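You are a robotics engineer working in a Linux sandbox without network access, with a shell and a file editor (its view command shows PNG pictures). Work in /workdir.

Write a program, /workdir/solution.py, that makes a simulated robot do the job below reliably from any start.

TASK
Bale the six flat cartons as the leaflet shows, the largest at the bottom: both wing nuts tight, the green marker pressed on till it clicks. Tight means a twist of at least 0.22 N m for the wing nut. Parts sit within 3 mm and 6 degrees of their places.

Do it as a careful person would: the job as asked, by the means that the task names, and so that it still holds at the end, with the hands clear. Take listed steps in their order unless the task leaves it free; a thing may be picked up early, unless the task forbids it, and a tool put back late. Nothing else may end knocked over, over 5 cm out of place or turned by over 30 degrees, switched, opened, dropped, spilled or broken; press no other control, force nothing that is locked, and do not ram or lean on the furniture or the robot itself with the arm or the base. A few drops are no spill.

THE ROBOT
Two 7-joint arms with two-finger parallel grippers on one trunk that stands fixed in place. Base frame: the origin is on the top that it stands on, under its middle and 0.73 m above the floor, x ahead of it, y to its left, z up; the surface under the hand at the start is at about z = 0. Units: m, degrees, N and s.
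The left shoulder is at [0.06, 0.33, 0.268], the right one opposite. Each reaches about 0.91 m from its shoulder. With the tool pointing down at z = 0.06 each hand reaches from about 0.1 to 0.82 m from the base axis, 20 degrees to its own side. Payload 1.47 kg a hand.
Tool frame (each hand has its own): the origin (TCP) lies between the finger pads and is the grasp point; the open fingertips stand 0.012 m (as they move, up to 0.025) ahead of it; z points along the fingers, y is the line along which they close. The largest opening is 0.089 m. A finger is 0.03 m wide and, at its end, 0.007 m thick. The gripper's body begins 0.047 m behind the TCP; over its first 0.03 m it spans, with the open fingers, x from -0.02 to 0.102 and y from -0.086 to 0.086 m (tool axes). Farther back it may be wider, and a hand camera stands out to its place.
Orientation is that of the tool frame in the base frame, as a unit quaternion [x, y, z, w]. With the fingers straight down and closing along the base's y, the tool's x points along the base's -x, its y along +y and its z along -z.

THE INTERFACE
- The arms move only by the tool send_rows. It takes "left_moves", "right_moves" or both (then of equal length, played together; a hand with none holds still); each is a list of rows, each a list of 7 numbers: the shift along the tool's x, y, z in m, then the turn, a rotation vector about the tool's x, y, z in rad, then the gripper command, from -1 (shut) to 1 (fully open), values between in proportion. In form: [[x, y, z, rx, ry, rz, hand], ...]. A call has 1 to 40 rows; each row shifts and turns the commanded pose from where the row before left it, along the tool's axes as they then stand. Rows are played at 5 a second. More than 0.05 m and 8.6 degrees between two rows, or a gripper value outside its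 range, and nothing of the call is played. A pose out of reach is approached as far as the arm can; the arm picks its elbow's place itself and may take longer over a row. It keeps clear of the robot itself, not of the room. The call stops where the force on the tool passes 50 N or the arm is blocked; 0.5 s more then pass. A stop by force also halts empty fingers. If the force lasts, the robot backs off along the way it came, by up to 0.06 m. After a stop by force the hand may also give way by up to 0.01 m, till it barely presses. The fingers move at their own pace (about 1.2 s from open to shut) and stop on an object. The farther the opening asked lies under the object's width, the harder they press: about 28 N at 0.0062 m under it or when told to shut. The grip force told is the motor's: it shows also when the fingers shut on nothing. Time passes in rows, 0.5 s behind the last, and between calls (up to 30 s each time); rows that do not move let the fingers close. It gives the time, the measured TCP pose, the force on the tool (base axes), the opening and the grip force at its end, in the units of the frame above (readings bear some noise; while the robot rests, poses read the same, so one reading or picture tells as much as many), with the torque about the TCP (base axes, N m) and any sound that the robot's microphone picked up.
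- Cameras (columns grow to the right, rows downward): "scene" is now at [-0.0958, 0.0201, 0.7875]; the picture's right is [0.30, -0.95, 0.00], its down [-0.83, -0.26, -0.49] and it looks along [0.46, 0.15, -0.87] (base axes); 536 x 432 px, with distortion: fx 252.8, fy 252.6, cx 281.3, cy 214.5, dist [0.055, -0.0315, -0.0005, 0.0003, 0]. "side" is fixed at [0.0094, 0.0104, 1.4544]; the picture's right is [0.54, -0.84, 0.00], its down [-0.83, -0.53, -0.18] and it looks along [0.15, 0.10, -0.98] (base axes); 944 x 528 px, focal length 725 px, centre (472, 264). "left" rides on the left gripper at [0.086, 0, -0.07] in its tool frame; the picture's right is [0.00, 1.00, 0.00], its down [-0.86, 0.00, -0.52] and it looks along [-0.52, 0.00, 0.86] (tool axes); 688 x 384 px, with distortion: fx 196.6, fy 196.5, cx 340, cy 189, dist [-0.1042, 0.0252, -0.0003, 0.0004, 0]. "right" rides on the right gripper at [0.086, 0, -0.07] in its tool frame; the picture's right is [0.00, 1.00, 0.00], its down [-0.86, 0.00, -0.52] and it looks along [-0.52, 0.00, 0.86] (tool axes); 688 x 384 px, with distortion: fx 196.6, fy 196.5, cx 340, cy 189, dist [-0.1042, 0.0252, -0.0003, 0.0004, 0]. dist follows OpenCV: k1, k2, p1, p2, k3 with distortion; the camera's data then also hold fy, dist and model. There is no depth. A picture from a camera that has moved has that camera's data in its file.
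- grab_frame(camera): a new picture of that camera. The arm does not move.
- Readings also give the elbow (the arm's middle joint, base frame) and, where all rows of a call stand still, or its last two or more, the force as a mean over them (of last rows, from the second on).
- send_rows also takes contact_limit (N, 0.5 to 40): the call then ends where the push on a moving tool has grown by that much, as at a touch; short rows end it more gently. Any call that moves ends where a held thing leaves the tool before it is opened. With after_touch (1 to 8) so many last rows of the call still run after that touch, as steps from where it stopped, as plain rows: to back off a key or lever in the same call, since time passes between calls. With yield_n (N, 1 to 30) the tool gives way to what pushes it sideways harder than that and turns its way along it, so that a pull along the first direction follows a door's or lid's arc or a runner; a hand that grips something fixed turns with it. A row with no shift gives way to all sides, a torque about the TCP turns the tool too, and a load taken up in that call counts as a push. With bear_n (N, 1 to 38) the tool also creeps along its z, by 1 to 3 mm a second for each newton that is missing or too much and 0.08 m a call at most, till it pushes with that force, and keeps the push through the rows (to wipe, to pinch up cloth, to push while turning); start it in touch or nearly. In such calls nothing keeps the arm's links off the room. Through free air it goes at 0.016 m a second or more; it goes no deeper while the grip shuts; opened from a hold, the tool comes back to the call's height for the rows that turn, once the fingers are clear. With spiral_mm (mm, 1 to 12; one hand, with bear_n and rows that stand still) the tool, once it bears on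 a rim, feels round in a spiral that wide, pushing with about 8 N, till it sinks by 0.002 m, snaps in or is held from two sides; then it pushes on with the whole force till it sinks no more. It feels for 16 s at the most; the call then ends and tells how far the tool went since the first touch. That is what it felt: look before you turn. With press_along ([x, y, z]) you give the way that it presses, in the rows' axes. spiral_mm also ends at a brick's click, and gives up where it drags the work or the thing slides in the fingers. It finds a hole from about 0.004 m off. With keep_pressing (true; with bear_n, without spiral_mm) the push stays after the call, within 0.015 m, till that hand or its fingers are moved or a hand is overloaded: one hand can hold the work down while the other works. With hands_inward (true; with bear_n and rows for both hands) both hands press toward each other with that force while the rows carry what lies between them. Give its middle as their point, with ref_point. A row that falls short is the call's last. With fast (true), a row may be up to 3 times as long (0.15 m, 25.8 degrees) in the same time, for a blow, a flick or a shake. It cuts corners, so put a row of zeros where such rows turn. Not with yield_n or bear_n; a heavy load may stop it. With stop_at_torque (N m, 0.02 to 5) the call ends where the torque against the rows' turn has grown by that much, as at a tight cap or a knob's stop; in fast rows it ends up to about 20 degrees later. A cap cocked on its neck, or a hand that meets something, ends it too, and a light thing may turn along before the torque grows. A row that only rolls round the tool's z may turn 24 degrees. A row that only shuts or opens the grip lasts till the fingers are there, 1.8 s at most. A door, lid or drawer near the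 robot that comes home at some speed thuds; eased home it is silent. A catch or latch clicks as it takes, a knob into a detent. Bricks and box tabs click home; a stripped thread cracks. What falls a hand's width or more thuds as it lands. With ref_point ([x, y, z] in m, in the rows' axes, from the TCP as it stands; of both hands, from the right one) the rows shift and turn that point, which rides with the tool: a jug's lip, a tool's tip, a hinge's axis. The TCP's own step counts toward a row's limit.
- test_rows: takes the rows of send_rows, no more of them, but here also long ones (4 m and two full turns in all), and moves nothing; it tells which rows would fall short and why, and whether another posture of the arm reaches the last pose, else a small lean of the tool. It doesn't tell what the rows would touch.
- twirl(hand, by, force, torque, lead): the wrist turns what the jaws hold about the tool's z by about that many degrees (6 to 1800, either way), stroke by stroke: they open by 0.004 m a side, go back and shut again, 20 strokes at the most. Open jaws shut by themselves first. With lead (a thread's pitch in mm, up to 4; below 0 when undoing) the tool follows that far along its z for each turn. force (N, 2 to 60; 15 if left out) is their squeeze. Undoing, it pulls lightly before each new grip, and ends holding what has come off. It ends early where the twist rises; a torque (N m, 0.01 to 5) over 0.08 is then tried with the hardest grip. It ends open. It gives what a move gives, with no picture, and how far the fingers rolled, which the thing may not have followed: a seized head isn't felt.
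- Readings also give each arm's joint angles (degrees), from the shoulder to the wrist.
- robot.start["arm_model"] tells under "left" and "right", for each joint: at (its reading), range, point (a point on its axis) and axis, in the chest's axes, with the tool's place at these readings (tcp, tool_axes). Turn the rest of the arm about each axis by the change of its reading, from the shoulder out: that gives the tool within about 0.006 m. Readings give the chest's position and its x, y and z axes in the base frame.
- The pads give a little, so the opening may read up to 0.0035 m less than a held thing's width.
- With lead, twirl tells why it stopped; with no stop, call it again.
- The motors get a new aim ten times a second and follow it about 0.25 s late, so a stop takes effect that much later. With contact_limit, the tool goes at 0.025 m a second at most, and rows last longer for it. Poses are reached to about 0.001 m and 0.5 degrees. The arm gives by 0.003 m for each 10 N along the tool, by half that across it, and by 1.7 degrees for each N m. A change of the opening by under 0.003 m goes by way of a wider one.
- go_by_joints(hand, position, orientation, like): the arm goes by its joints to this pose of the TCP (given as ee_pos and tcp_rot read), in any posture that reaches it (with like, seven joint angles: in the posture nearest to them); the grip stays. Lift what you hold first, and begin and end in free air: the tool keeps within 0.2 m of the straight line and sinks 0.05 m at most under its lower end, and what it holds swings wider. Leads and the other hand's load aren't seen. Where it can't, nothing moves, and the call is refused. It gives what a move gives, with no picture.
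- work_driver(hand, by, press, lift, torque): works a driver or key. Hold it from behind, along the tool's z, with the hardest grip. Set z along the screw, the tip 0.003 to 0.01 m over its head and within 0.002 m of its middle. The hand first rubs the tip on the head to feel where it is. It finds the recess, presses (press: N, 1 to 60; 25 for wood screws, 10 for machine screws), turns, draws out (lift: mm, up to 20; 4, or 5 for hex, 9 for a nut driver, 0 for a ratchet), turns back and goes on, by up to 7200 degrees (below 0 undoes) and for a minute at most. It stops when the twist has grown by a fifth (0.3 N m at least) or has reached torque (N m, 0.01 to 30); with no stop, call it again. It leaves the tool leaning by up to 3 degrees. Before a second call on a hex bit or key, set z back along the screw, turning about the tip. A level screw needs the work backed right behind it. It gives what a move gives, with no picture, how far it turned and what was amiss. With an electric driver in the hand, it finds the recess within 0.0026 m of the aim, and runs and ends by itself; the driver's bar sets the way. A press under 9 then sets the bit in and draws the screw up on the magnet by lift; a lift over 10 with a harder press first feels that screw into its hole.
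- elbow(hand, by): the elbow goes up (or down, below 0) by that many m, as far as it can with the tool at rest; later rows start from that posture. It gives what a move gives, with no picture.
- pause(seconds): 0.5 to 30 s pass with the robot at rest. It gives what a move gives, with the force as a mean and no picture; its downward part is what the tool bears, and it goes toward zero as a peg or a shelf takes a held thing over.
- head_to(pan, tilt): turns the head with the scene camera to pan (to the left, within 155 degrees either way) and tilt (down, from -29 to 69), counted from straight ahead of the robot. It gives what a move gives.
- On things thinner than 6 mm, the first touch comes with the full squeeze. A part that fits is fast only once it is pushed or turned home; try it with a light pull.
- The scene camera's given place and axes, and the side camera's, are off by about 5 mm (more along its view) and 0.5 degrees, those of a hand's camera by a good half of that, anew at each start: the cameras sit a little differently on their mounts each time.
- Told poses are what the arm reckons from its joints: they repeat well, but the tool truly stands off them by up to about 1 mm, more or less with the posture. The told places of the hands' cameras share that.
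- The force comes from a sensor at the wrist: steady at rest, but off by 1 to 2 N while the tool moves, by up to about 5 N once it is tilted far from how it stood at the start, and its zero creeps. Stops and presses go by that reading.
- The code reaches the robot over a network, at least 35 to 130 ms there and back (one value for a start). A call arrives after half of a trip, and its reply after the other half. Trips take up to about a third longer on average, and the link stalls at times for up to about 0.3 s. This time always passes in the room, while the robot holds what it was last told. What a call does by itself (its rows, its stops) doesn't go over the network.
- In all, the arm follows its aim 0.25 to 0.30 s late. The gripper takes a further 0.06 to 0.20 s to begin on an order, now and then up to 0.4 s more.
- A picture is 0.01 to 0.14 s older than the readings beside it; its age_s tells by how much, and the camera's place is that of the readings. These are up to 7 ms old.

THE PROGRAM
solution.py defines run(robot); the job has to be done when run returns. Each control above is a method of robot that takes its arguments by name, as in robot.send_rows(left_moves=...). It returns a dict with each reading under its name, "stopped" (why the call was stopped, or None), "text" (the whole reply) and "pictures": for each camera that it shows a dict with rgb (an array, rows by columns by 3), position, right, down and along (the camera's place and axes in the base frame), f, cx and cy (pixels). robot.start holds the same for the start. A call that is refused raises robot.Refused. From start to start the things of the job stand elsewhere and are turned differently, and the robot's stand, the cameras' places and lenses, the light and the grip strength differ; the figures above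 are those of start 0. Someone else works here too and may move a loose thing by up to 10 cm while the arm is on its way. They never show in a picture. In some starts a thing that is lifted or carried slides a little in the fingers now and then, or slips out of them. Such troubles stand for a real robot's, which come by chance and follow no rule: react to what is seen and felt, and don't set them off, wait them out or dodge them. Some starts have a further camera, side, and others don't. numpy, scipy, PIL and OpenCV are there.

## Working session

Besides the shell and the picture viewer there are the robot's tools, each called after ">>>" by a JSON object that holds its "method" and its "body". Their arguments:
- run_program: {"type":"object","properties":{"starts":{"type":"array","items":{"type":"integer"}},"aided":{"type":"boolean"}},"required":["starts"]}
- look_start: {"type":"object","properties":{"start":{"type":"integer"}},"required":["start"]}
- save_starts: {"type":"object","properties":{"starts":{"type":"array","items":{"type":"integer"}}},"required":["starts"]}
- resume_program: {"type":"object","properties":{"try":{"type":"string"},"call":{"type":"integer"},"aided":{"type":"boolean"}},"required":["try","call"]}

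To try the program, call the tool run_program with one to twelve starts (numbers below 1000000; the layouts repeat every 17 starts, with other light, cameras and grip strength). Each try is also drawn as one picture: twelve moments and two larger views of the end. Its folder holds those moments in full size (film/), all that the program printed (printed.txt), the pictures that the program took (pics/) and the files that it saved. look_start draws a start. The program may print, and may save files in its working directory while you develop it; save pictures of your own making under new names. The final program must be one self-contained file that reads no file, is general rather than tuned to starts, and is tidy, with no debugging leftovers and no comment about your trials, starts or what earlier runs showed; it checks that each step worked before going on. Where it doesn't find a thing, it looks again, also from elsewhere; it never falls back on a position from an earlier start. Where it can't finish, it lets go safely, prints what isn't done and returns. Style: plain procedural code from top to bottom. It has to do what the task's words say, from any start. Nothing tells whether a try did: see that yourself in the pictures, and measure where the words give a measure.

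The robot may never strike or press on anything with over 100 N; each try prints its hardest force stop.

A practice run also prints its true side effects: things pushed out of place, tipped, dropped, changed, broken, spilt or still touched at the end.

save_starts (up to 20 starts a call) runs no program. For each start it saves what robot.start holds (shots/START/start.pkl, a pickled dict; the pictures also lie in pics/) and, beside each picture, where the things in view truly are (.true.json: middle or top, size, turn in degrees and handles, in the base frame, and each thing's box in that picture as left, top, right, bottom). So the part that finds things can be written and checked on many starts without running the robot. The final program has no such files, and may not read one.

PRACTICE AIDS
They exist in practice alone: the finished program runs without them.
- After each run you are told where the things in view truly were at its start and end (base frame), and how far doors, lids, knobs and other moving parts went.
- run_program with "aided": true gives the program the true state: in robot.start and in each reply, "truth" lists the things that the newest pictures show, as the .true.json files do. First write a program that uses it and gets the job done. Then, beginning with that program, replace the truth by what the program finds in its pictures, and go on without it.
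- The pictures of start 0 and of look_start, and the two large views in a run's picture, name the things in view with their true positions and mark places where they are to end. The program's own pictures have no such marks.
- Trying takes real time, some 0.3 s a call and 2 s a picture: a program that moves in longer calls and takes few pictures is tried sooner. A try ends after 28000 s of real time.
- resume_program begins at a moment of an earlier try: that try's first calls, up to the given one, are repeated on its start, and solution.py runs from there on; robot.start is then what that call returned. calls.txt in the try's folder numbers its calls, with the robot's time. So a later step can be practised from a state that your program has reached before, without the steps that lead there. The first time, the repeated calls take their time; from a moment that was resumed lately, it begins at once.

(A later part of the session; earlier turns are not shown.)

```bash
cd /workdir && cat src/1_head.py src/2_motion.py
```

```text
"""Bale six flat cartons: posts, cartons from large to small, press bar, wing nuts, marker.

Lengths are in m, angles in degrees. A spot is a pose of a hand's TCP, written as
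[x, y, z, yaw, lean about x, lean about y], with x and y turned by the yaw. With all three
angles 0 the fingers point straight down and close along the base's y.
"""
from collections import namedtuple
from types import SimpleNamespace

import cv2
import numpy as np
from scipy import ndimage
from scipy.optimize import least_squares
from scipy.spatial.transform import Rotation

# The parts. Places on the board are counted from its middle, with y along the studs.
BOARD_SIZE, BOARD_TOP = (0.24, 0.29), 0.020
HOLES = np.array([[0.102, 0.06], [0.102, -0.06], [-0.102, 0.06], [-0.102, -0.06]])
HOLE_RADIUS = 0.0085
STUDS, STUD_TOP = np.array([[0.0, -0.12], [0.0, 0.12]]), 0.100
POST_RADIUS, POST_FOOT, POST_TOP = 0.008, 0.003, 0.083
CARTONS = {'large': (0.18, 0.22), 'medium': (0.155, 0.19), 'small': (0.13, 0.16)}
CARTON_THICK, RACK_FLOOR, RACK_TOP, HOLDER_TOP = 0.0069, 0.008, 0.06, 0.022
STACK_TOP = BOARD_TOP + 6 * CARTON_THICK
BAR_SIZE, BAR_THICK, PIN_TOP = (0.27, 0.032), 0.016, 0.028
BAR_TOP = STACK_TOP + BAR_THICK
HUB_RADIUS, HUB_TOP, WING_SPAN, NUT_TOP, PITCH = 0.0095, 0.012, 0.046, 0.023, 0.00125
THREAD_START = BAR_TOP + 0.008  # a nut's underside where its thread catches
NUT_GRASP, SWING = 0.028, 0.062  # the TCP's height over a nut's underside, and the opening that clears its wings
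MARKER_RADIUS, MARKER_TOP = 0.014, 0.018
LEAFLET_WIDTH, LEAFLET_LEAN, LEAFLET_DEPTH, LEAFLET_TOP = 0.42, 0.17, 0.193, 0.265
BENCH_BEHIND = 0.42  # from the board's middle to the back of the bench that it is screwed to
# Length, width, foot and top of each thing as it waits on the table; of a leaflet, its lowest strip.
SIZES = {'board': (*BOARD_SIZE, 0, BOARD_TOP), 'leaflet': (0.04, LEAFLET_WIDTH, 0, 0.005),
         'post': (2 * POST_RADIUS, 2 * POST_RADIUS, POST_FOOT, POST_TOP), 'bar': (*BAR_SIZE, 0, BAR_THICK),
         'nut': (WING_SPAN, 2 * HUB_RADIUS, 0, NUT_TOP), 'marker': (2 * MARKER_RADIUS, 2 * MARKER_RADIUS, 0, MARKER_TOP),
         **{kind: (long, CARTON_THICK, RACK_FLOOR, RACK_FLOOR + short) for kind, (short, long) in CARTONS.items()}}
# Where a carton on the pile is measured and pushed: an edge's outward normal, and the place along that edge.
EDGES = (((1, 0), 0.0), ((0, 1), 0.045), ((0, 1), -0.045))
NAMES = {'post': 'guide post', 'bar': 'press bar', 'nut': 'wing nut', 'marker': 'marker', **{kind: kind + ' carton' for kind in CARTONS}}
TIGHT = 0.5  # N m, well over the 0.22 that is asked for

# Colours, as log(red / green) and log(blue / green), less those of the table.
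TINTS = {'wood': (0.14, -0.14), 'kraft': (0.18, -0.28), 'grey': (-0.06, 0.11), 'yellow': (0.17, -0.75),
         'green': (-0.58, -0.24), 'blue': (-0.43, 0.53), 'red': (0.7, -0.04)}
COLOURS = {'board': 'wood', 'leaflet': 'grey', 'post': 'yellow', 'bar': 'blue', 'nut': 'grey', 'marker': 'green',
           'large': 'kraft', 'medium': 'grey', 'small': 'red'}
# How many there are of each thing, and the least contrast of an outline that counts as one.
WANTED = {'board': (1, 0.2), 'leaflet': (2, 0.12), 'post': (4, 0.22), 'bar': (1, 0.28), 'nut': (2, 0.2), 'marker': (1, 0.35),
          'large': (2, 0.1), 'medium': (2, 0.1), 'small': (2, 0.1)}
CELL = 0.002

# The robot.
HANDS, OTHER = ('right', 'left'), {'right': 'left', 'left': 'right'}
SHOULDER = {'left': np.array([0.06, 0.33, 0.268]), 'right': np.array([0.06, -0.33, 0.268])}
PARK = {'left': np.array([0.24, 0.57]), 'right': np.array([0.24, -0.57])}
DOWN = np.diag([-1.0, 1.0, -1.0])
OPEN, FINGER_THICK = 0.0888, 0.0065
HIGH = 0.33  # a hand at this height is over everything on the table

bot = SimpleNamespace(robot=None, reading=None, busy=None, aim={}, width={}, load={}, origin=None, offset={}, mount={}, skew={}, cast={}, sounds=[])
job = SimpleNamespace(board=None, blocks={}, loose={}, left={})

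# A way to do something: the hand, the spots it goes through, its opening, and the obstacles it means to touch.
Option = namedtuple('Option', 'hand spots width skip', defaults=[()])


class Trouble(Exception):
    """A step did not work out."""


class Slipped(Trouble):
    """What the hand carried has left the fingers."""


# ---------------------------------------------------------------- poses and moves

def wrap(angle, period=360.0):
    return (angle + period / 2) % period - period / 2


def heading(yaw):
    return np.array([np.cos(np.radians(yaw)), np.sin(np.radians(yaw))])


def yaw_of(vector):
    return np.degrees(np.arctan2(vector[1], vector[0]))


def turned(points, yaw):
    c, s = heading(yaw)
    return np.asarray(points, float) @ np.array([[c, s], [-s, c]])


def at_level(xy, z):
    xy = np.asarray(xy, float)
    return np.concatenate([xy, np.broadcast_to(z, xy.shape[:-1])[..., None]], -1)


def on_board(points):
    return job.board[:2] + turned(points, job.board[2])


def spot(xy, z, yaw, lean=(0.0, 0.0)):
    return np.array([xy[0], xy[1], z, yaw, lean[0], lean[1]], float)


def shifted(place, by):
    return place + np.r_[by, np.zeros(6 - len(by))]


def at_height(place, z):
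    return shifted(place, [0, 0, z - place[2]])


def axes_of(place):
    """The tool's axes at a spot, as columns."""
    lean = Rotation.from_rotvec([place[4], place[5], 0], degrees=True)
    return (Rotation.from_euler('z', place[3], degrees=True) * lean).as_matrix() @ DOWN


def measured(hand):
    """The spot where the hand is, by the newest reading."""
    axes = Rotation.from_quat(bot.reading[hand + '_tcp_rot']).as_matrix()
    lean = np.cross([0, 0, -1], axes[:, 2]) / np.sinc(np.arccos(np.clip(-axes[2, 2], -1, 1)) / np.pi)
    yaw = yaw_of(Rotation.from_rotvec(-lean).as_matrix() @ axes @ DOWN[0])
    return np.r_[bot.reading[hand + '_ee_pos'] - bot.offset[hand], yaw, turned(np.degrees(lean[:2]), -yaw)]


def bearing(hand, xy):
    return yaw_of(np.asarray(xy)[:2] - SHOULDER[hand][:2])


def radius_of(hand, xy):
    return np.linalg.norm(np.asarray(xy)[:2] - SHOULDER[hand][:2])


def within_reach(hand, xy, low=0.25, high=0.62):
    return SHOULDER[hand][:2] + np.clip(radius_of(hand, xy), low, high) * heading(bearing(hand, xy))


def roll_of(hand, place):
    """The wrist's roll at a spot, from 0 to 360; the wrist cannot pass through either end."""
    return (place[3] - bearing(hand, place)) % 360


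def tip_reach(width):
    """How far the fingertips stand ahead of the TCP at this opening."""
    return np.sqrt(0.055 ** 2 - (width / 2 - 0.0089) ** 2) - 0.030


def opening(hand):
    return bot.reading[hand + '_opening']


def note(reply):
    bot.reading = reply
    bot.sounds += [line for line in reply['text'].split('\n') if line.startswith('heard')]


def rows_for(hand, path):
    """The rows that lead a hand along a path of (spot, opening)."""
    last, rows = bot.aim[hand], []
    for place, width in path:
        axes = axes_of(last)
        turn = Rotation.from_matrix(axes.T @ axes_of(place)).as_rotvec()
        rows.append(np.r_[(place[:3] - last[:3]) @ axes, turn, np.clip(2 * width / OPEN - 1, -1, 1)].tolist())
        last = place
    return {hand + '_moves': rows}


def play(hand, path, **options):
    """Follow a path of (spot, opening). Returns why the hand was stopped, or None."""
    for first in range(0, len(path), 40):
        note(bot.robot.send_rows(**rows_for(hand, path[first:first + 40]), **options))
        last, bot.width[hand] = path[first:first + 40][-1]
        stopped = bot.reading['stopped']
        miss = measured(hand) - last
        miss[3] = wrap(miss[3])
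        # Rows count from the commanded pose, which the readings show only with some scatter.
        lost = stopped or 'bear_n' in options or np.linalg.norm(miss[:3]) > 0.002 or np.abs(miss[3:]).max() > 2
        bot.aim[hand] = last + miss * (1.0 if lost else 0.5)
        if stopped and 'left the tool' in stopped:
            raise Slipped('it slipped out of the fingers')
        if stopped:
            return stopped
    return None


def line(hand, start, goal, step=0.04):
    """Spots a row apart on a line that bends round the arm's foot and keeps the wrist within its range."""
    count = max(1, int(np.ceil(np.linalg.norm(goal[:3] - start[:3]) / step - 1e-6)))
    inner = min(radius_of(hand, start), radius_of(hand, goal), 0.25)
    while True:
        spots = np.linspace(start, goal, count + 1)
        spots[:, :2] = [within_reach(hand, place, inner, 1.0) for place in spots]
        rolls = np.linspace(roll_of(hand, start), roll_of(hand, goal), count + 1)
        spots[:, 3] = rolls + [bearing(hand, place) for place in spots]
        rows = np.diff(spots, axis=0)
        if np.linalg.norm(wrap(rows[:, 3:]), axis=1).max() < 8 and np.linalg.norm(rows[:, :3], axis=1).max() < 0.048:
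            return list(spots[1:])
        count += 1


def move(hand, goal, width=None, step=0.04, **options):
    width = bot.width[hand] if width is None else width
    return play(hand, [(place, width) for place in line(hand, bot.aim[hand], goal, step)], **options)


def feel(hand, goal, force):
    """Go slowly toward a spot; True if something stopped the hand on the way."""
    return move(hand, goal, step=0.004, contact_limit=force) is not None


def rise(hand, z, step=0.04):
    if bot.aim[hand][2] < z:
        move(hand, at_height(bot.aim[hand], z), step=step)


def grip(hand, width):
    """Open or shut the fingers. A fixed thing between them pulls the hand aside, but not its commanded pose."""
    aim = bot.aim[hand]
    play(hand, [(aim, width)])
    bot.aim[hand] = aim


def roll(hand, by, sink=0.0, rest=0, **options):
    """Turn the hand about the vertical, anticlockwise from above, and then rest for some rows."""
    aim, count = bot.aim[hand], int(np.ceil(abs(by) / 20))
    path = [(shifted(aim, [0, 0, -sink * i / count, by * i / count]), bot.width[hand]) for i in range(1, count + 1)]
    stopped = play(hand, path + path[-1:] * rest, **options)
    bot.aim[hand] = spot(aim, *bot.aim[hand][2:4], aim[4:])
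    return stopped


def press(hand, force, **options):
    """Bear straight down with a force."""
    down = [*map(float, -axes_of(bot.aim[hand])[2])]
    return play(hand, [(bot.aim[hand], bot.width[hand])] * 5, bear_n=force, press_along=down, **options)


# ---------------------------------------------------------------- keeping clear

def block(xy, yaw, size, top):
    """An obstacle: a box that stands on the table."""
    return np.array([xy[0], xy[1], yaw, size[0], size[1], top])


def box_points(x, y, z, gap=0.016):
    ticks = [np.linspace(low, high, int(abs(high - low) / gap) + 2) for low, high in (x, y, z)]
    return np.stack(np.meshgrid(*ticks), -1).reshape(-1, 3)


def body(size, place):
    """Points on the sides of an upright box, or of a cylinder if it is as wide as it is long."""
    length, width, foot, top = size
    if length == width:
        rim = heading(np.arange(0, 360, 15)).T * width / 2
    else:
        rim = box_points((-length / 2, length / 2), (-width / 2, width / 2), (0, 0))[::2, :2]
    heights = np.linspace(foot, top, int((top - foot) / 0.025) + 2)
    return np.vstack([at_level(place[:2] + turned(rim, place[2]), z) for z in heights])


def gripper_parts(width):
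    """Points that fill the two fingers, the body, the camera and the wrist, in the tool's frame."""
    tip, inner, knuckle = tip_reach(width), width / 2, 0.054 + 0.4 * width
    finger = np.vstack([box_points((-0.015, 0.015), (inner, inner + 0.007), (tip - 0.012, tip)),
                        box_points((-0.015, 0.015), (inner, inner + 0.013), (tip - 0.04, tip - 0.012)),
                        box_points((-0.015, 0.015), (inner, (inner + knuckle) / 2), (tip - 0.06, tip - 0.045)),
                        box_points((-0.015, 0.015), (inner, knuckle), (tip - 0.09, tip - 0.064))])
    return [finger, finger * [1, -1, 1], box_points((-0.03, 0.03), (-0.053, 0.053), (-0.08, -0.047)),
            box_points((0.04, 0.11), (-0.02, 0.02), (-0.095, -0.047), 0.024),
            box_points((-0.06, 0.04), (-0.053, 0.053), (-0.15, -0.08), 0.04),
            box_points((-0.045, 0.045), (-0.045, 0.045), (-0.32, -0.17), 0.05)]


def hand_points(hand, width):
    return np.vstack(gripper_parts(width) + ([bot.load[hand]] if hand in bot.load else []))


def strain(hand, place):
    """How near a spot is to the limits of the arm: under 1 it is within them."""
    along = axes_of(place)[:, 2]
    back = place[:3] - 0.246 * along
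    inward = np.r_[SHOULDER[hand][:2] - back[:2], 0]
    inward -= along * (inward @ along)
    stretch = np.linalg.norm(back + 0.076 * inward / np.linalg.norm(inward) - SHOULDER[hand])
    cramp = max(0.195 / radius_of(hand, back), 0.18 / radius_of(OTHER[hand], (back + place[:3]) / 2))
    return max(abs(stretch - 0.395) / 0.25, abs(roll_of(hand, place) - 180) / 166, cramp)


def clearance(spots, points, skip=()):
    """The least distance from these points of a hand, at any of the spots, to an obstacle."""
    cloud = np.vstack([points @ axes_of(place).T + place[:3] for place in spots])
    least = 1.0
    for name, blocks in job.blocks.items():
        for x, y, yaw, length, width, top in ([] if name in skip else blocks):
            near = cloud[cloud[:, 2] < top + 0.05]
            if len(near):
                aside = np.maximum(np.abs(turned(near[:, :2] - [x, y], -yaw)) - [length / 2, width / 2], 0)
                least = min(least, np.hypot(np.hypot(*aside.T), np.maximum(near[:, 2] - top, 0)).min())
    return least


def merit(option):
    """More for room around the hand, less for strain and for a lean."""
    worst = max(strain(option.hand, place) for place in option.spots)
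    room = clearance(option.spots, hand_points(option.hand, option.width), option.skip) if worst < 1 else 0
    if room <= 0:
        return -np.inf
    return min(room / 0.015, 1) - max(worst - 0.75, 0) - 0.1 * worst - 0.02 * np.hypot(*option.spots[0][4:]) + 0.1 * (option.hand == bot.busy)


def raised(hand, place, z):
    """The spot lifted toward a height, as far as the arm reaches."""
    while z > place[2] and strain(hand, at_height(place, z)) > max(0.98, strain(hand, place)):
        z -= 0.01
    return at_height(place, max(z, place[2]))


def way(hand, start, goal, points):
    """Spots from start to goal: up, across as low as is clear, and down. None if there is no clear way."""
    wanted = np.clip(0.9 * clearance([start, goal], points), 0.003, 0.018)
    best, best_room = None, 0.0
    for z in np.arange(min(start[2], goal[2]), HIGH + 0.07, 0.03):
        up, down = raised(hand, start, z), raised(hand, goal, z)
        middle = (up + down) / 2
        middle[:2] = within_reach(hand, middle, min(radius_of(hand, up), radius_of(hand, down), 0.25), 1.0)
        for share in (0.5, 0, 1):
            middle[3] = bearing(hand, middle) + roll_of(hand, start) * (1 - share) + roll_of(hand, goal) * share
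            across = line(hand, up, raised(hand, middle, z)) + line(hand, raised(hand, middle, z), down)
            room = clearance(across, points)
            if room > best_room:
                best, best_room = line(hand, start, up) + across + line(hand, down, goal), room
            if room >= wanted:
                return best
    return best


def in_reach(hand, spots):
    path = [(place, bot.width[hand]) for place in spots[::-1][::len(spots) // 40 + 1][::-1]]
    return 'every row is in reach' in bot.robot.test_rows(**rows_for(hand, path))['text']


def way_to(hand, goal, width):
    """The way to a spot for a hand that first narrows its fingers, if they are to be narrower."""
    if hand not in bot.load and width < opening(hand) - 0.015:
        grip(hand, width)
    return way(hand, bot.aim[hand], goal, hand_points(hand, max(width, opening(hand))))


def follow(hand, spots, width):
    if spots is None:
        raise Trouble('there is no clear way for the hand')
    stopped = play(hand, [(place, 0 if hand in bot.load else width) for place in spots])
    if stopped or np.linalg.norm(measured(hand)[:3] - spots[-1][:3]) > 0.01:
        raise Trouble('the arm was held up on its way')
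    if bot.reading[hand + '_elbow'][2] < 0.5 and abs(bot.reading[hand + '_joint angles'][2]) > 35:
        note(bot.robot.elbow(hand=hand, by=0.1))


def travel(hand, goal, width=None):
    """Go to a spot in free air."""
    width = bot.width[hand] if width is None else width
    follow(hand, way_to(hand, goal, width), width)


def approach(options):
    """Go to the first spot of the best option that the arm can follow to its end. Returns that option."""
    scores = np.array([merit(option) for option in options])
    for index in np.argsort(-scores)[:np.sum(scores > -np.inf)]:
        hand, spots, width, _ = options[index]
        use(hand)
        path = way_to(hand, spots[0], width)
        if path is not None and in_reach(hand, path + spots[1:]):
            follow(hand, path, width)
            return options[index]
    raise Trouble('no hand can get there')


def raise_elbow(hand, goal):
    """Go to a high spot in the posture with the elbow over the shoulder."""
    side = 1 if hand == 'right' else -1
    like = [side * bearing(hand, goal), -25, 0, 125, 0, 80, side * (180 - roll_of(hand, goal))]
    note(bot.robot.go_by_joints(hand=hand, position=[*map(float, goal[:3] + bot.offset[hand])], like=[*map(float, like)],
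                                orientation=[*map(float, Rotation.from_matrix(axes_of(goal)).as_quat())]))
    bot.aim[hand] = measured(hand)


def park(hand):
    if np.linalg.norm(bot.aim[hand][:2] - PARK[hand]) > 0.02:
        travel(hand, spot(PARK[hand], HIGH, bearing(hand, PARK[hand]) + np.clip(roll_of(hand, bot.aim[hand]), 120, 240)))


def use(hand):
    """Get the other hand out of this one's way."""
    park(OTHER[hand])
    bot.busy = hand
```

```bash
cd /workdir && cat src/3_vision.py
```

```text
# ---------------------------------------------------------------- pictures

def look(hand):
    """A picture from a hand at rest."""
    note(bot.robot.pause(seconds=0.5))
    return prepare(SimpleNamespace(hand=hand, place=measured(hand), opening=opening(hand),
                                   **bot.robot.grab_frame(camera=hand)['pictures'][hand]))


def prepare(view):
    """Add to a view its brightness and tint, as logarithms, and the pixels that the gripper leaves free."""
    red, green, blue = np.log(cv2.GaussianBlur(view.rgb.astype(np.float32), (0, 0), 0.8) + 5).transpose(2, 0, 1)
    view.light, view.tint, view.shades = (red + green + blue) / 3, np.dstack([red - green, blue - green]), {}
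    view.free = np.pad(np.ones(np.subtract(red.shape, 4), np.float32), 2)
    for part in gripper_parts(view.opening)[:3]:
        pixels = project(view, part @ axes_of(view.place).T + view.place[:3])
        cv2.fillConvexPoly(view.free, cv2.convexHull(pixels.round().astype(np.int32)), 0)
    return view


def camera_of(view):
    """The camera's place and axes, corrected for the way it sits on its mount."""
    axes = np.array([view.right, view.down, view.along], float).T
    mount = bot.mount[view.hand]
    origin = view.position + axes @ mount[:3] - bot.offset[view.hand] - bot.skew[view.hand]
    return origin, axes @ Rotation.from_rotvec(mount[3:]).as_matrix()


def slopes(view, points):
    """The rays to points, as a camera without distortion would show them."""
    origin, axes = camera_of(view)
    local = (np.asarray(points, float) - origin) @ axes
    return np.clip(local[..., :2] / np.maximum(local[..., 2:], 1e-3), -2.5, 2.5)


def pixels_of(view, rays):
    x, y = rays[..., 0], rays[..., 1]
    k1, k2, p1, p2, k3 = getattr(view, 'dist', np.zeros(5))
    r2 = x * x + y * y
    gain = 1 + r2 * (k1 + r2 * (k2 + r2 * k3))
    x, y = x * gain + 2 * p1 * x * y + p2 * (r2 + 2 * x * x), y * gain + p1 * (r2 + 2 * y * y) + 2 * p2 * x * y
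    return np.stack([view.f * x + view.cx, getattr(view, 'fy', view.f) * y + view.cy], -1)


def project(view, points):
    """The pixels (column, row) at which points show."""
    return pixels_of(view, slopes(view, points))


def sample(image, pixels):
    return ndimage.map_coordinates(image, [pixels[..., 1], pixels[..., 0]], order=1)


def grid(xs, ys):
    return np.stack(np.meshgrid(xs, ys, indexing='ij'), -1)


def balance(views):
    """Learn each camera's colour cast from the strip of bare table in front of the robot."""
    strip = at_level(grid(np.arange(0.07, 0.145, 0.005), np.arange(-0.24, 0.24, 0.005)).reshape(-1, 2), 0)
    for hand in HANDS:
        tints = []
        for view in views:
            pixels = project(view, strip)
            columns, rows = pixels[sample(view.free, pixels) > 0.99].astype(int).T
            tints += [view.tint[rows, columns]] if view.hand == hand else []
        bot.cast[hand] = np.median(np.vstack(tints), 0)


def shade(view, colour):
    """How much each pixel looks like a colour: about 1 where it does, and about 0 on the table."""
    if colour not in view.shades:
        tint = view.tint - bot.cast[view.hand]
        if colour == 'hole':
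            image = -view.light - 1.5 * (tint[..., 1] - tint[..., 0]).clip(0, 0.25)
        else:
            aim = np.array(TINTS[colour])
            share = tint @ aim / (aim @ aim)
            astray = np.linalg.norm(tint - share.clip(-1, 1.7)[..., None] * aim, axis=-1)
            image = share.clip(-0.5, 1.7 if colour == 'grey' else 1.2) * np.exp(-(astray / (0.07 + 0.3 * np.linalg.norm(aim))) ** 4)
            if colour == 'grey':
                image *= (view.light - np.median(view.light) + 1.1).clip(0, 0.4) / 0.4
        view.shades[colour] = image.astype(np.float32)
    return view.shades[colour]


# ---------------------------------------------------------------- finding things

def disc(xy, radius, z):
    return at_level(xy[:2] + radius * heading(np.arange(0, 360, 15)).T, z)


def looks(kind, place, lift=0.0):
    """What shows of a thing: convex patches, as (points, colour, weight)."""
    def here(points):
        return at_level(place[:2] + turned(np.array(points)[:, :2], place[2]), np.array(points)[:, 2] + lift)

    if kind == 'hole':
        return [(disc(place, HOLE_RADIUS, BOARD_TOP), 'hole', 1)]
    if kind == 'leaflet':
        return [(here([(0.3 * k * LEAFLET_LEAN - SIZES[kind][0] / 2, side * LEAFLET_WIDTH / 2, 0.3 * k * LEAFLET_TOP)
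                       for k in (0, 1) for side in (1, -1)]), 'grey', 1)]
    if kind == 'nut':
        wings = [here([(end * r, side * 0.002, z) for r, z in ((0.009, 0.014), (0.021, NUT_TOP)) for side in (1, -1)])
                 for end in (1, -1)]
        return [(disc(place, 0.004, HUB_TOP + lift), 'hole', 2), (disc(place, HUB_RADIUS, HUB_TOP + lift), 'grey', 1),
                *[(wing, 'grey', 1) for wing in wings]]
    length, width, foot, top = SIZES[kind]
    if kind == 'post':
        foot, top = (foot, foot + 0.02) if lift else (BOARD_TOP, top)
    elif kind in CARTONS:
        foot = top - 0.02
    patches = [(body((length - 0.005 * (kind in CARTONS), width, foot + lift, top + lift), place), COLOURS[kind], 1)]
    if kind == 'bar':
        patches += [(disc(place[:2] + end * STUDS[1, 1] * heading(place[2]), 0.005, top + lift), 'blue', -1) for end in (1, -1)]
    if kind in CARTONS:
        patches += [(body((0.004, 0.02, top, top), place + np.r_[end * (length / 2 - 0.005) * heading(place[2]), 0]),
                     COLOURS[kind], 4) for end in (1, -1)]
    return patches


def contrast(views, patches):
    """How well the outlines of patches lie on edges of their colours in the views: summed, and per pixel."""
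    total, count = 0.0, 10.0
    for view in views:
        for points, colour, weight in patches:
            hull = cv2.convexHull(slopes(view, points).astype(np.float32))[:, 0]
            hull = np.vstack([hull, hull[:1]])
            along = np.r_[0, np.linalg.norm(np.diff(hull, axis=0), axis=1).cumsum()]
            ticks = np.linspace(0, along[-1], int(np.clip(along[-1] * view.f, 16, 400)))
            rim = pixels_of(view, np.c_[np.interp(ticks, along, hull[:, 0]), np.interp(ticks, along, hull[:, 1])])
            rim, step = (rim[1:] + rim[:-1]) / 2, np.diff(rim, axis=0)
            length = np.linalg.norm(step, axis=1) + 1e-9
            inward = 1.2 * step[:, ::-1] * [-1, 1] / length[:, None]
            inner, outer = sample(shade(view, colour), np.array([rim + inward, rim - inward]))
            seen = length * (sample(view.free, rim) > 0.99)
            total, count = total + weight * seen @ (inner - outer), count + seen.sum()
    return total, total / count


def settle(views, kind, place, span, lift=0.0, turn=True):
    """Shift and turn a thing till its outline fits the views best. Returns its place and the contrast there."""
    def score(trial):
        return contrast(views, looks(kind, trial, lift))[0]

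    degrees = {'nut': 4000, 'marker': 0, 'post': 0, 'hole': 0}.get(kind, 400) * turn
    moves = np.array([[1, 0, 0], [0, 1, 0], [1, 1, 0], [1, -1, 0], [0, 0, degrees]][:5 if degrees else 4])
    ticks = np.linspace(-span, span, 2 * int(span / 0.002) + 1)
    for _ in range(2 if degrees else 1):
        place = max((place + [x, y, 0] for x in ticks for y in ticks), key=score)
        if degrees:
            place = max((place + [0, 0, yaw] for yaw in degrees * np.linspace(-0.0225, 0.0225, 31)), key=score)
        for step in (0.002, 0.001, 0.0005, 0.00025):
            for _ in range(8):
                last, place = place, max([place, *(place + step * np.vstack([moves, -moves]))], key=score)
                if place is last:
                    break
    return place, contrast(views, looks(kind, place, lift))[1]


def from_above(views, colour, cells, z):
    """A colour's shade on a level, from all the views that show it, the steepest counting most."""
    total, weights = 0.0, 1e-6
    for view in views:
        pixels = project(view, at_level(cells, z))
        aside = np.linalg.norm(cells - view.position[:2], axis=-1) / (view.position[2] - z)
        weight = sample(view.free, pixels) * np.exp(-(aside / 0.6) ** 2)
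        total, weights = total + weight * sample(shade(view, colour), pixels), weights + weight
    return (total / weights).astype(np.float32)


def inside(offsets, yaw, size, margin=0.0):
    """Which offsets from a thing's middle lie within its footprint."""
    return (np.abs(turned(offsets, -yaw)) < np.array(size[:2]) / 2 + margin).all(-1)


def overlap(kind, offsets, yaw, margin=0.006):
    """Which offsets between two things of a kind would make them overlap."""
    return inside(offsets, yaw, 2 * np.array(SIZES[kind][:2]), margin)


def occupied(kind, cells):
    """Which places cannot hold a thing of this kind, since something else is there."""
    names = ['wall', 'robot', 'board', 'bare'] + ['leaflet'] * (kind != 'leaflet') + ['holder', 'rack', ('bar', 0)] * (kind == 'nut')
    return np.any([inside(cells - [x, y], yaw, (length, width), 0.008)
                   for name in names for x, y, yaw, length, width, _ in job.blocks.get(name, [])], 0)


def candidates(views, kind, cells, count):
    """The places on the open table where it looks most as if a thing of this kind were there."""
    size = {'nut': (2 * HUB_RADIUS, 2 * HUB_RADIUS, 0, HUB_TOP)}.get(kind, SIZES[kind])
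    image = from_above(views, COLOURS[kind], cells, size[3])
    ticks = CELL * np.arange(-int(max(size[:2]) / 2 / CELL) - 12, int(max(size[:2]) / 2 / CELL) + 13)
    yaws = [0] if size[0] == size[1] else np.arange(-90, 90, 3) if kind == 'bar' else np.arange(-21, 22, 1.5)
    scores = []
    for yaw in yaws:
        core, around = inside(grid(ticks, ticks), yaw, size), inside(grid(ticks, ticks), yaw, size, 0.012)
        scores.append(cv2.filter2D(image, -1, core / core.sum() - (around & ~core) / (around & ~core).sum(),
                                   borderType=cv2.BORDER_CONSTANT))
    score, found = np.max(scores, 0), []
    score[occupied(kind, cells)] = -1
    for _ in range(count):
        at = np.unravel_index(score.argmax(), score.shape)
        found.append(np.r_[cells[at], yaws[np.argmax([each[at] for each in scores])]])
        score[overlap(kind, cells - cells[at], found[-1][2])] = -1
    return found


def find(views, kind, around=None):
    """The places of the things of a kind that the views show, the plainest first."""
    if around is not None:
        cells = around[:2] + grid(*[np.arange(-0.17, 0.17, CELL)] * 2)
    elif kind == 'leaflet':
        cells = job.board[:2] + grid(np.arange(0.06, BENCH_BEHIND - 0.14, CELL), np.arange(-1.1, 0.4, CELL))
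    else:
        cells = grid(np.arange(0, 0.75, CELL), np.arange(-0.55, 0.55, CELL))
    count, least = WANTED[kind]
    fits = [settle(views, kind, place, 0.008) for place in candidates(views, kind, cells, 2 * count + 2)]
    found = []
    for place, score in sorted(fits, key=lambda fit: -fit[1]):
        doubled = any(overlap(kind, place[:2] - other[:2], other[2], 0.15 if kind == 'leaflet' else 0.006) for other in found)
        if score > least and not doubled and not occupied(kind, place[:2]):
            found.append(place)
    return found[:count]


def locate(kind, view, place):
    """Where a thing that was last seen at a place is now, by a close view; None if it is not there."""
    seen, score = settle([view], kind, place, 0.012)
    return seen if score > 1.2 * WANTED[kind][1] else None


def held(kind, view, drop):
    """How far the middle of the held part lies from the TCP, along the fingers' faces."""
    middle = view.place[:3] + axes_of(view.place) @ bot.load[view.hand].mean(0)
    seen, score = settle([view], kind, np.r_[middle[:2], view.place[3]], 0.01, view.place[2] - drop - SIZES[kind][2])
    return ((seen if score > WANTED[kind][1] else middle)[:2] - view.place[:2]) @ heading(view.place[3])


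def off_centre(kind, level, view):
    """How far the top carton lies off the board's middle: across, and along at either of its flaps."""
    def edge(side, along):
        outward = np.arange(-0.015, 0.011 if kind == 'large' else 0.03, 0.00025)
        cells = grid(outward + np.abs(side) @ CARTONS[kind] / 2, along + np.linspace(-0.02, 0.02, 21)) @ [side, np.abs(side[::-1])]
        profile = sample(shade(view, COLOURS[kind]), project(view, at_level(on_board(cells), level + CARTON_THICK))).mean(1)
        return outward[ndimage.gaussian_filter1d(profile, 5, order=1).argmin()]

    return np.array([edge(np.array(side), along) - edge(-np.array(side), along) for side, along in EDGES]) / 2


def fit_mount(hand, views):
    """Work out from the board's holes how the camera sits on the hand. Returns the board's place, as this hand sees it."""
    sightings = []
    for view in views:
        for hole in HOLES:
            place, score = settle([view], 'hole', np.r_[on_board(hole), 0], 0.012)
            if score > 0.12:
                sightings.append((view, hole, project(view, at_level(place[:2], BOARD_TOP))))

    def misses(values):
        bot.mount[hand] = values[:6]
        return np.concatenate([values[:6] / np.repeat([0.015, 0.04], 3)] + [
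            project(view, at_level(values[6:8] + turned(hole, values[8]), BOARD_TOP)) - pixel for view, hole, pixel in sightings])

    result = least_squares(misses, np.r_[np.zeros(6), job.board], x_scale=[0.001] * 8 + [0.1], loss='cauchy', f_scale=0.7)
    if np.sum(np.linalg.norm(misses(result.x)[6:].reshape(-1, 2), axis=1) < 1.2) < 8:
        raise Trouble('the holes of the board cannot be made out')
    return result.x[6:]
```

```bash
cd /workdir && cat src/4_steps.py
```

```text
# ---------------------------------------------------------------- getting to know the table

def remember(kind, places):
    """Note where the loose things of a kind lie; they are obstacles too."""
    job.loose[kind] = list(places)
    for index in range(WANTED[kind][0]):
        job.blocks[kind, index] = [block(place, place[2], SIZES[kind][:2], SIZES[kind][3]) for place in places[index:index + 1]]


def fix_board(board):
    job.board = np.asarray(board, float)
    job.blocks['board'] = [block(board, board[2], BOARD_SIZE, BOARD_TOP)]
    job.blocks['studs'] = [block(xy, 0, (0.008, 0.008), STUD_TOP) for xy in on_board(STUDS)]
    job.blocks['wall'] = [block(on_board([BENCH_BEHIND + 0.1, 0]), board[2], (0.2, 3), 1.0)]


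def views_from(hand, yaw, stations):
    use(hand)
    views = []
    for xy in stations:
        travel(hand, spot(within_reach(hand, xy, low=0.22), HIGH, yaw), OPEN)
        views.append(look(hand))
    return views


def table_views(shift):
    """Pictures of the whole table from high up."""
    return (views_from('right', -90, grid([0.35], [-0.27, -0.07, 0.13])[0] + shift)
            + views_from('left', 90, grid([0.35], [0.22, 0.44])[0] + shift))


def rack_views(shift):
    """Pictures along the cartons that stand to the left of the board, if any are still there."""
    if not any(job.left[kind] for kind in CARTONS):
        return []
    return views_from('left', 180, on_board(grid([-0.03], [0.37, 0.29, 0.21])[0]) + shift / 4)


def take_stock(table, rack):
    """Find the leaflets and every part that is still to be fitted."""
    leaflets = find(table, 'leaflet')
    if leaflets:
        job.blocks['leaflet'] = [
            block(place[:2] + (LEAFLET_DEPTH + share * LEAFLET_LEAN - SIZES['leaflet'][0]) / 2 * heading(place[2]), place[2],
                  (LEAFLET_DEPTH - share * LEAFLET_LEAN, LEAFLET_WIDTH), (share + 1 / 6) * LEAFLET_TOP)
            for place in leaflets for share in np.arange(6) / 6]
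    for kind, count in job.left.items():
        views, around = (rack, on_board([0, 0.3])) if kind in CARTONS else (table, None)
        remember(kind, find(views, kind, around)[:count] if count else [])
        stand, size, top = ('rack', (0.11, 0.036), RACK_TOP) if kind in CARTONS else ('holder', (0.044, 0.044), HOLDER_TOP)
        if count == WANTED[kind][0] and kind in ('post', *CARTONS):
            job.blocks[stand] += [block(place, place[2], size, top) for place in job.loose[kind]]


def calibrate(hand, views):
    """Learn from the board how this hand's camera is mounted. Returns the board's place, as this hand sees it."""
    use(hand)
    touch = spot(within_reach(hand, job.board, high=0.7), BOARD_TOP + tip_reach(0), bearing(hand, job.board) + 180)
    travel(hand, raised(hand, touch, HIGH), 0)
    move(hand, shifted(touch, [0, 0, 0.012]))
    if not feel(hand, shifted(touch, [0, 0, -0.012]), 3):
        raise Trouble('the board is not where it was seen')
    bot.offset[hand] = np.array([0, 0, measured(hand)[2] - touch[2]])
    bot.aim[hand] = measured(hand)
    views = [view for view in views if view.hand == hand]
    for wrist, aside in ((45, (0, 0.04)), (135, (-0.04, 0)), (225, (0, -0.04)), (315, (0.02, 0))):
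        xy = within_reach(hand, job.board[:2] + aside, high=0.66)
        rise(hand, 0.17)
        travel(hand, spot(xy, 0.17, bearing(hand, xy) + wrist), OPEN)
        views.append(look(hand))
    move(hand, raised(hand, bot.aim[hand], HIGH))
    return fit_mount(hand, views)


SHIFTS = np.array([[0, 0], [0.12, 0.06], [-0.07, -0.08]])


def get_ready():
    """Find the board, calibrate both hands on it and find the parts."""
    for hand in HANDS:
        raise_elbow(hand, spot(PARK[hand], HIGH, bearing(hand, PARK[hand]) + 180))
    table = []
    for shift in SHIFTS:
        table += table_views(shift)
        balance(table)
        boards = find(table, 'board')
        if boards:
            break
    else:
        raise Trouble('the board was not found')
    fix_board(boards[0])
    rack = rack_views(SHIFTS[0])
    boards = {hand: calibrate(hand, table + rack) for hand in HANDS[::-1]}
    fix_board(np.mean(list(boards.values()), 0))
    for hand in HANDS:
        bot.skew[hand][:2] = boards[hand][:2] - job.board[:2]
    take_stock(table, rack)
    if 'leaflet' not in job.blocks or any(len(job.loose[kind]) < count for kind, count in job.left.items()):
        take_stock(table + table_views(SHIFTS[1]), rack + rack_views(SHIFTS[1]))


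def search(kind):
    """Look the table over anew, and from elsewhere too while a thing of this kind is missing."""
    table, rack = [], []
    for shift in SHIFTS:
        table += table_views(shift)
        rack += rack_views(shift)
        take_stock(table, rack)
        if len(job.loose[kind]) == job.left[kind]:
            return
        job.blocks['bare'] = []
    if not job.loose[kind]:
        raise Trouble(f'the {NAMES[kind]} was not found')


# ---------------------------------------------------------------- taking and fitting parts

EVERY_WAY = range(0, 360, 15)
LEANS = ((0, 0.0), (20, 0.003), (-20, 0.003))


def grasps(kind, place):
    """The ways to take a thing, as (spot, opening)."""
    both_ways = (place[2], place[2] + 180)
    if kind == 'post':
        return [(spot(place, 0.060 + higher, yaw, (0, lean)), 0.032) for yaw in EVERY_WAY for lean, higher in LEANS]
    if kind == 'marker':
        return [(spot(place, 0.029 + higher, yaw, (0, lean)), 0.042) for yaw in EVERY_WAY for lean, higher in LEANS]
    if kind == 'nut':
        return [(spot(place, NUT_GRASP + higher, yaw + off, (0, lean)), 0.036)
                for yaw in both_ways for off in (0, -18, 18) for lean, higher in LEANS]
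    if kind == 'bar':
        return [(spot(place[:2] - off * heading(yaw), 0.028, yaw), width)
                for yaw in both_ways for off in (0.02, 0.032) for width in (0.05, 0.041)]
    return [(spot(place, RACK_FLOOR + CARTONS[kind][0] - 0.001, yaw), 0.024) for yaw in both_ways]


def holds(hand, kind):
    return -0.004 < opening(hand) - SIZES[kind][1] < 0.003


def take(kind, goals):
    """Pick up a thing with a hand that also reaches one of the goals. Returns the hand and the grasp's height."""
    reaches = {(hand, lean): any(strain(hand, shifted(goal, [0, 0, 0, 0, 0, lean])) < 0.97 for goal in goals)
               for hand in HANDS for lean, _ in LEANS}
    neighbours = [(other, index) for other in CARTONS for index in (0, 1) if kind in CARTONS]
    for attempt in range(8):
        if not job.loose[kind]:
            search(kind)
        hand, (hover, grasp), width, ((_, index), *_) = approach([
            Option(hand, [shifted(grasp, [0, 0, 0.07]), grasp], width, [(kind, index), *neighbours])
            for index, place in enumerate(job.loose[kind]) for grasp, width in grasps(kind, place)
            for hand in HANDS if reaches[hand, grasp[5]]])
        others = list(job.loose[kind])
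        place = others.pop(index)
        seen = locate(kind, look(hand), place)
        if seen is None:
            job.blocks['bare'].append(block(place, 0, (0.002, 0.002), 0))
            search(kind)
            continue
        remember(kind, [seen] + others)
        turn = wrap(seen[2] - place[2], 180)
        if np.linalg.norm(seen[:2] - place[:2]) > 0.006 or abs(turn) > 5:
            continue
        grasp = spot(seen[:2] + turned(grasp[:2] - place[:2], turn), grasp[2], grasp[3] + turn, grasp[4:])
        move(hand, shifted(grasp, [0, 0, 0.045]))
        if not feel(hand, grasp, 5):
            height = measured(hand)[2]
            grip(hand, 0)
            if holds(hand, kind):
                remember(kind, others)
                sagged = np.subtract(SIZES[kind], (0, 0, 0.012, 0))
                bot.load[hand], bot.origin = (body(sagged, seen) - grasp[:3]) @ axes_of(grasp), grasp
                return hand, height
        grip(hand, width)
        rise(hand, hover[2])
    raise Trouble(f'the {NAMES[kind]} could not be picked up')


def let_go(hand):
    grip(hand, opening(hand) + 0.018)
    bot.load.clear()
    rise(hand, bot.aim[hand][2] + 0.05)


def put_back(hand):
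    """Set the held part down where it was taken from."""
    rise(hand, bot.aim[hand][2] + 0.04, step=0.01)
    travel(hand, shifted(bot.origin, [0, 0, 0.07]))
    feel(hand, shifted(bot.origin, [0, 0, -0.003]), 4)
    let_go(hand)


def fit(hand, kind, target, yaws, drop, rim, seat):
    """Carry the held part over its target and lower it past the rim to the seat.

    drop is how far the part's underside is below the TCP.
    """
    lean = bot.aim[hand][4:]
    overs = [spot(target, rim + drop + 0.025, yaw, lean) for yaw in yaws]
    over = approach([Option(hand, [over], opening(hand)) for over in overs]).spots[0]
    middle = held(kind, look(hand), drop)
    for count, nudge in enumerate(np.array([[0, 0], [0, 0], [3, 0], [-3, 0], [0, 3], [0, -3], [6, 0], [-6, 0]]) / 1000):
        if not holds(hand, kind):
            raise Slipped(f'the {NAMES[kind]} is no longer in the fingers')
        goal = spot(target + turned(nudge - [middle, 0], over[3]), rim + drop, over[3], lean)
        halfway = goal[2] - (rim - seat) / 2
        move(hand, shifted(goal, [0, 0, 0.008]))
        feel(hand, at_height(goal, seat + drop - 0.006), 3)
        if measured(hand)[2] > goal[2] - 0.002 and count == 0:
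            drop, before = max(drop, measured(hand)[2] - rim), middle
            middle = held(kind, look(hand), drop)
            if abs(middle - before) > 0.0015:
                rise(hand, rim + drop + 0.008)
                continue
        if measured(hand)[2] > seat + drop + 0.003:
            press(hand, 8, spiral_mm=4)
        if measured(hand)[2] < halfway:
            return
        rise(hand, rim + drop + 0.008)
        middle = held(kind, look(hand), drop)
    raise Trouble(f'the {NAMES[kind]} does not go on')


def set_post(hole):
    hand, height = take('post', [spot(hole, 0.11, yaw) for yaw in EVERY_WAY])
    rise(hand, height + 0.04, step=0.015)
    fit(hand, 'post', hole, EVERY_WAY, height - POST_FOOT, BOARD_TOP, POST_FOOT)
    let_go(hand)
    seen = locate('post', look(hand), np.r_[hole, 0])
    if seen is None or np.linalg.norm(seen[:2] - hole) > 0.005:
        raise Trouble('the post does not stand in its hole')
    job.blocks['posts'].append(block(hole, 0, (0.014, 0.014), POST_TOP))


def laying_spot(kind, level, yaw, slope, pitch, width, bite, ahead):
    """The hand's spot when a carton stands on its near edge and its far edge lies on the lower finger."""
    short = CARTONS[kind][0]
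    out = np.r_[heading(job.board[2]), 0]
    up = np.array([0, 0, 1.0])
    (cos_s, sin_s), (cos_p, sin_p) = heading(slope), heading(pitch)
    edge = np.r_[job.board[:2], level] + out * (ahead - short / 2) + short * (out * cos_s + up * sin_s)
    tcp = edge + (up * cos_p - out * sin_p) * width / 2 + (out * cos_p + up * sin_p) * (tip_reach(width) - bite)
    return spot(tcp, tcp[2], yaw, (90 - pitch) * heading(job.board[2] + 90 - yaw))


def lay_carton(kind, level):
    """Stand a carton on the pile by its near edge and lower its far edge on the opening fingers."""
    short, long = CARTONS[kind]
    ahead = 0.005 if kind == 'large' else 0.015
    stands = [laying_spot(kind, level, job.board[2] + side, 50, 50, CARTON_THICK, 0.026, ahead) for side in (90, -90)]
    hand, height = take(kind, stands)
    stand = min(stands, key=lambda place: strain(hand, place))
    rise(hand, height + 0.06, step=0.02)
    travel(hand, shifted(stand, [*0.02 * heading(job.board[2]), 0.11]))
    if not holds(hand, kind):
        raise Slipped('the carton is no longer in the fingers')
    for aside in (0, 0.005, -0.005, 0.01, -0.01):
        shift = aside * heading(job.board[2] + 90)
        move(hand, shifted(stand, [*(shift + 0.008 * heading(job.board[2])), 0.06]))
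        feel(hand, shifted(stand, [*shift, 0.0005]), 4)
        if measured(hand)[2] < stand[2] + 0.012:
            break
    else:
        raise Trouble('the carton does not go down between the studs')
    last_slope, path = np.degrees(np.arcsin(0.023 / short)), []
    for share in np.arange(1, 17) / 16:
        width = CARTON_THICK + (0.085 - CARTON_THICK) * min(1, 1.15 * share)
        place = laying_spot(kind, level, stand[3], 50 + (last_slope - 50) * share, 50 + 13 * share ** 1.5, width,
                            0.026 - 0.006 * share, ahead - 0.005 * share)
        path.append((shifted(place, shift), width))
    bot.load.clear()
    play(hand, path)
    move(hand, shifted(bot.aim[hand], -0.035 * axes_of(bot.aim[hand])[:, 2]), step=0.005)
    rise(hand, 0.15)


def pushing_spot(xy, level, yaw, lean, outward):
    """Where the shut fingers, just over a level, touch the edge of a carton that lies on it."""
    _, across, along = axes_of(spot(xy, 0, yaw, lean)).T
    outward = np.r_[outward, 0]
    corner = at_level(xy, level + 0.002 + 0.015 * heading(abs(lean[1]))[1]) + 0.005 * max(along @ outward, 0) * outward
    tcp = corner - tip_reach(0) * along + FINGER_THICK * np.sign(across @ outward) * across
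    return spot(tcp, tcp[2], yaw, lean)


def push_edge(kind, level, side, along, further):
    """Push a carton's edge in to its line with the shut fingers; side is the edge's outward normal on the board."""
    edge = on_board(side * (np.array(CARTONS[kind]) / 2 - further) + along * np.abs(side[::-1]))
    outward = turned(side, job.board[2])
    spots = [pushing_spot(edge, level, yaw_of(outward) + turn, lean, outward)
             for turn in (90, -90) for lean in ((0, 0), (20, 0), (-20, 0), (0, 20), (0, -20))]
    hand, (_, outer, inner), _, _ = approach([
        Option(hand, [shifted(inner, [*0.02 * outward, 0.016]), shifted(inner, 0.02 * outward), inner], 0, ['board', 'pile'])
        for inner in spots for hand in HANDS])
    if not feel(hand, outer, 3):
        feel(hand, inner, 5)
        move(hand, shifted(bot.aim[hand], 0.004 * outward))
    rise(hand, outer[2] + 0.03)


def view_of_pile():
    over = spot(on_board([-0.04, 0]), 0.21, job.board[2] + 180)
    return look(approach([Option(hand, [spot(within_reach(hand, over, high=0.7), 0.21, over[3])], OPEN) for hand in HANDS]).hand)


def square_carton(kind, level):
    """Push the top carton to the middle of the board, till a picture shows it there."""
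    trim, pushed = np.zeros(len(EDGES)), np.zeros(len(EDGES), bool)
    for allowed in (0.0012, 0.0018, 0.0018, 0.002, 0.0022, 0.0025):
        off = off_centre(kind, level, view_of_pile())
        across, lengthwise = off[0], off[1:].mean()
        askew = abs(np.degrees((off[1] - off[2]) / (EDGES[1][1] - EDGES[2][1]))) > 3
        if np.hypot(across, lengthwise) < allowed and not askew:
            return
        trim += 0.6 * (np.array([across, lengthwise, lengthwise]) * pushed).clip(-0.003, 0.003)
        pushed = np.array([abs(across) > 0.0008] + [abs(lengthwise) > 0.0008 or askew] * 2)
        signs = np.sign(off if askew else [across, lengthwise, lengthwise])
        for index in np.flatnonzero(pushed):
            side, along = EDGES[index]
            push_edge(kind, level, signs[index] * np.array(side), along, signs[index] * trim[index])
    raise Trouble(f'a {NAMES[kind]} does not lie in the middle')


def set_bar():
    yaws = job.board[2] + np.array([90, -90])
    hand, drop = take('bar', [spot(job.board, 0.15, yaw) for yaw in yaws])
    rise(hand, drop + 0.03, step=0.01)
    fit(hand, 'bar', job.board[:2], yaws, drop, STUD_TOP, STACK_TOP)
    let_go(hand)
    job.blocks['bale'] = [block(job.board, job.board[2] + 90, BAR_SIZE, BAR_TOP), block(job.board, 0, (0.008, 0.008), STACK_TOP + PIN_TOP)]


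def twist(hand):
    return bot.reading[hand + '_moment'][2]


def half_turn(nut, **options):
    """Take a nut by its hub and turn it down by up to half a turn. Returns True once it is tight.

    nut.start is the spot, wound back, where its wings lie between the fingers.
    """
    hand = nut.hand
    move(hand, nut.start, SWING)
    if np.linalg.norm(measured(hand)[:2] - nut.start[:2]) > 0.001:
        move(hand, nut.start)
    slack = twist(hand)
    grip(hand, 0)
    if not holds(hand, 'nut'):
        raise Trouble('the wing nut is not between the fingers')
    before, axis = measured(hand), nut.start[:2]
    if roll(hand, -min(180, roll_of(hand, nut.start) - 15), PITCH / 2, **options):
        while roll_of(hand, bot.aim[hand]) > 20 and twist(hand) - slack < TIGHT:
            roll(hand, -5, rest=4)
    else:
        axis = (before[:2] + measured(hand)[:2]) / 2  # the stud has led the hand round its own axis
    tight = twist(hand) - slack >= TIGHT
    grip(hand, SWING)
    yaw = bot.aim[hand][3] + 180 * (roll_of(hand, bot.aim[hand]) < 165)
    nut.start = spot(0.3 * nut.start[:2] + 0.7 * axis, max(nut.start[2] - PITCH / 2, BAR_TOP + NUT_GRASP), yaw)
    return tight


def start_nut(stud):
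    """Put a nut on a stud, catch its thread and run it down till it nearly meets the bar."""
    hand, drop = take('nut', [spot(stud, 0.15, yaw) for yaw in EVERY_WAY])
    rise(hand, drop + 0.03, step=0.015)
    fit(hand, 'nut', stud, bearing(hand, stud) + np.array([290, 260, 110, 80]), drop, STUD_TOP, THREAD_START)
    bot.load.clear()
    grip(hand, SWING)
    yaw = bot.aim[hand][3] + 180 * (roll_of(hand, bot.aim[hand]) < 180)
    nut = SimpleNamespace(hand=hand, start=spot(stud, THREAD_START + NUT_GRASP, yaw))
    for _ in range(2):
        half_turn(nut, bear_n=4)
    while nut.start[2] > BAR_TOP + NUT_GRASP + 0.002 and not half_turn(nut, stop_at_torque=TIGHT / 2):
        pass
    job.blocks['bale'].append(block(stud, 0, (WING_SPAN, WING_SPAN), BAR_TOP + NUT_TOP + 0.004))
    rise(hand, 0.16)
    return nut


def tighten(nut):
    use(nut.hand)
    travel(nut.hand, at_height(nut.start, 0.15), SWING)
    if not any(half_turn(nut, stop_at_torque=TIGHT / 2) for _ in range(20)):
        raise Trouble('a wing nut does not get tight')
    rise(nut.hand, 0.16)


def set_marker():
    hand, drop = take('marker', [spot(job.board, 0.15, yaw) for yaw in EVERY_WAY])
    rise(hand, drop + 0.03, step=0.015)
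    bot.sounds.clear()
    fit(hand, 'marker', job.board[:2], EVERY_WAY, drop, STACK_TOP + PIN_TOP, BAR_TOP)
    for force in (8, 12, 16):
        if not bot.sounds:
            press(hand, force)
    let_go(hand)
    if not bot.sounds:
        raise Trouble('the marker did not click')


def with_part(kind, step, *arguments):
    """Do a step that fits one part, and do it anew if the part slips away or does not go on."""
    for attempt in range(4):
        try:
            result = step(*arguments)
            job.left[kind] -= 1
            return result
        except Trouble as trouble:
            print(f'Trying again: {trouble}.')
            free_hands(kind)
            search(kind)
    raise Trouble(f'the {NAMES[kind]} could not be fitted')


def free_hands(kind):
    for hand in list(bot.load):
        if holds(hand, kind):
            put_back(hand)
    bot.load.clear()
    rise(bot.busy, 0.16)


def bale():
    get_ready()
    for hole in sorted(on_board(HOLES), key=lambda hole: radius_of('left', hole)):
        with_part('post', set_post, hole)
    for count, kind in enumerate(['large', 'large', 'medium', 'medium', 'small', 'small']):
        level = BOARD_TOP + count * CARTON_THICK
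        with_part(kind, lay_carton, kind, level)
        job.blocks['pile'] = [block(job.board, job.board[2], CARTONS['large'], level + CARTON_THICK)]
        square_carton(kind, level)
    with_part('bar', set_bar)
    first, second = [with_part('nut', start_nut, stud) for stud in on_board(STUDS)]
    for nut in (second, first, second):
        tighten(nut)
    with_part('marker', set_marker)


def run(robot):
    bot.robot, bot.reading = robot, robot.start
    for hand in HANDS:
        bot.offset[hand], bot.skew[hand], bot.mount[hand] = np.zeros(3), np.zeros(3), np.zeros(6)
        bot.aim[hand], bot.width[hand] = measured(hand), opening(hand)
    job.left = {kind: WANTED[kind][0] for kind in ('post', *CARTONS, 'bar', 'nut', 'marker')}
    job.blocks = {'holder': [], 'rack': [], 'posts': [], 'bare': [],
                  'robot': [block(xy, 0, (0.09, 0.09), 0.3) for xy in (*SHOULDER.values(), (0, 0))]
                  + [block(xy, 0, (0.11, 0.11), 0.015) for xy in SHOULDER.values()]}
    try:
        bale()
    except (Trouble, robot.Refused) as trouble:
        print('Not finished:', trouble)
        raise
    for hand in HANDS:
        park(hand)
```

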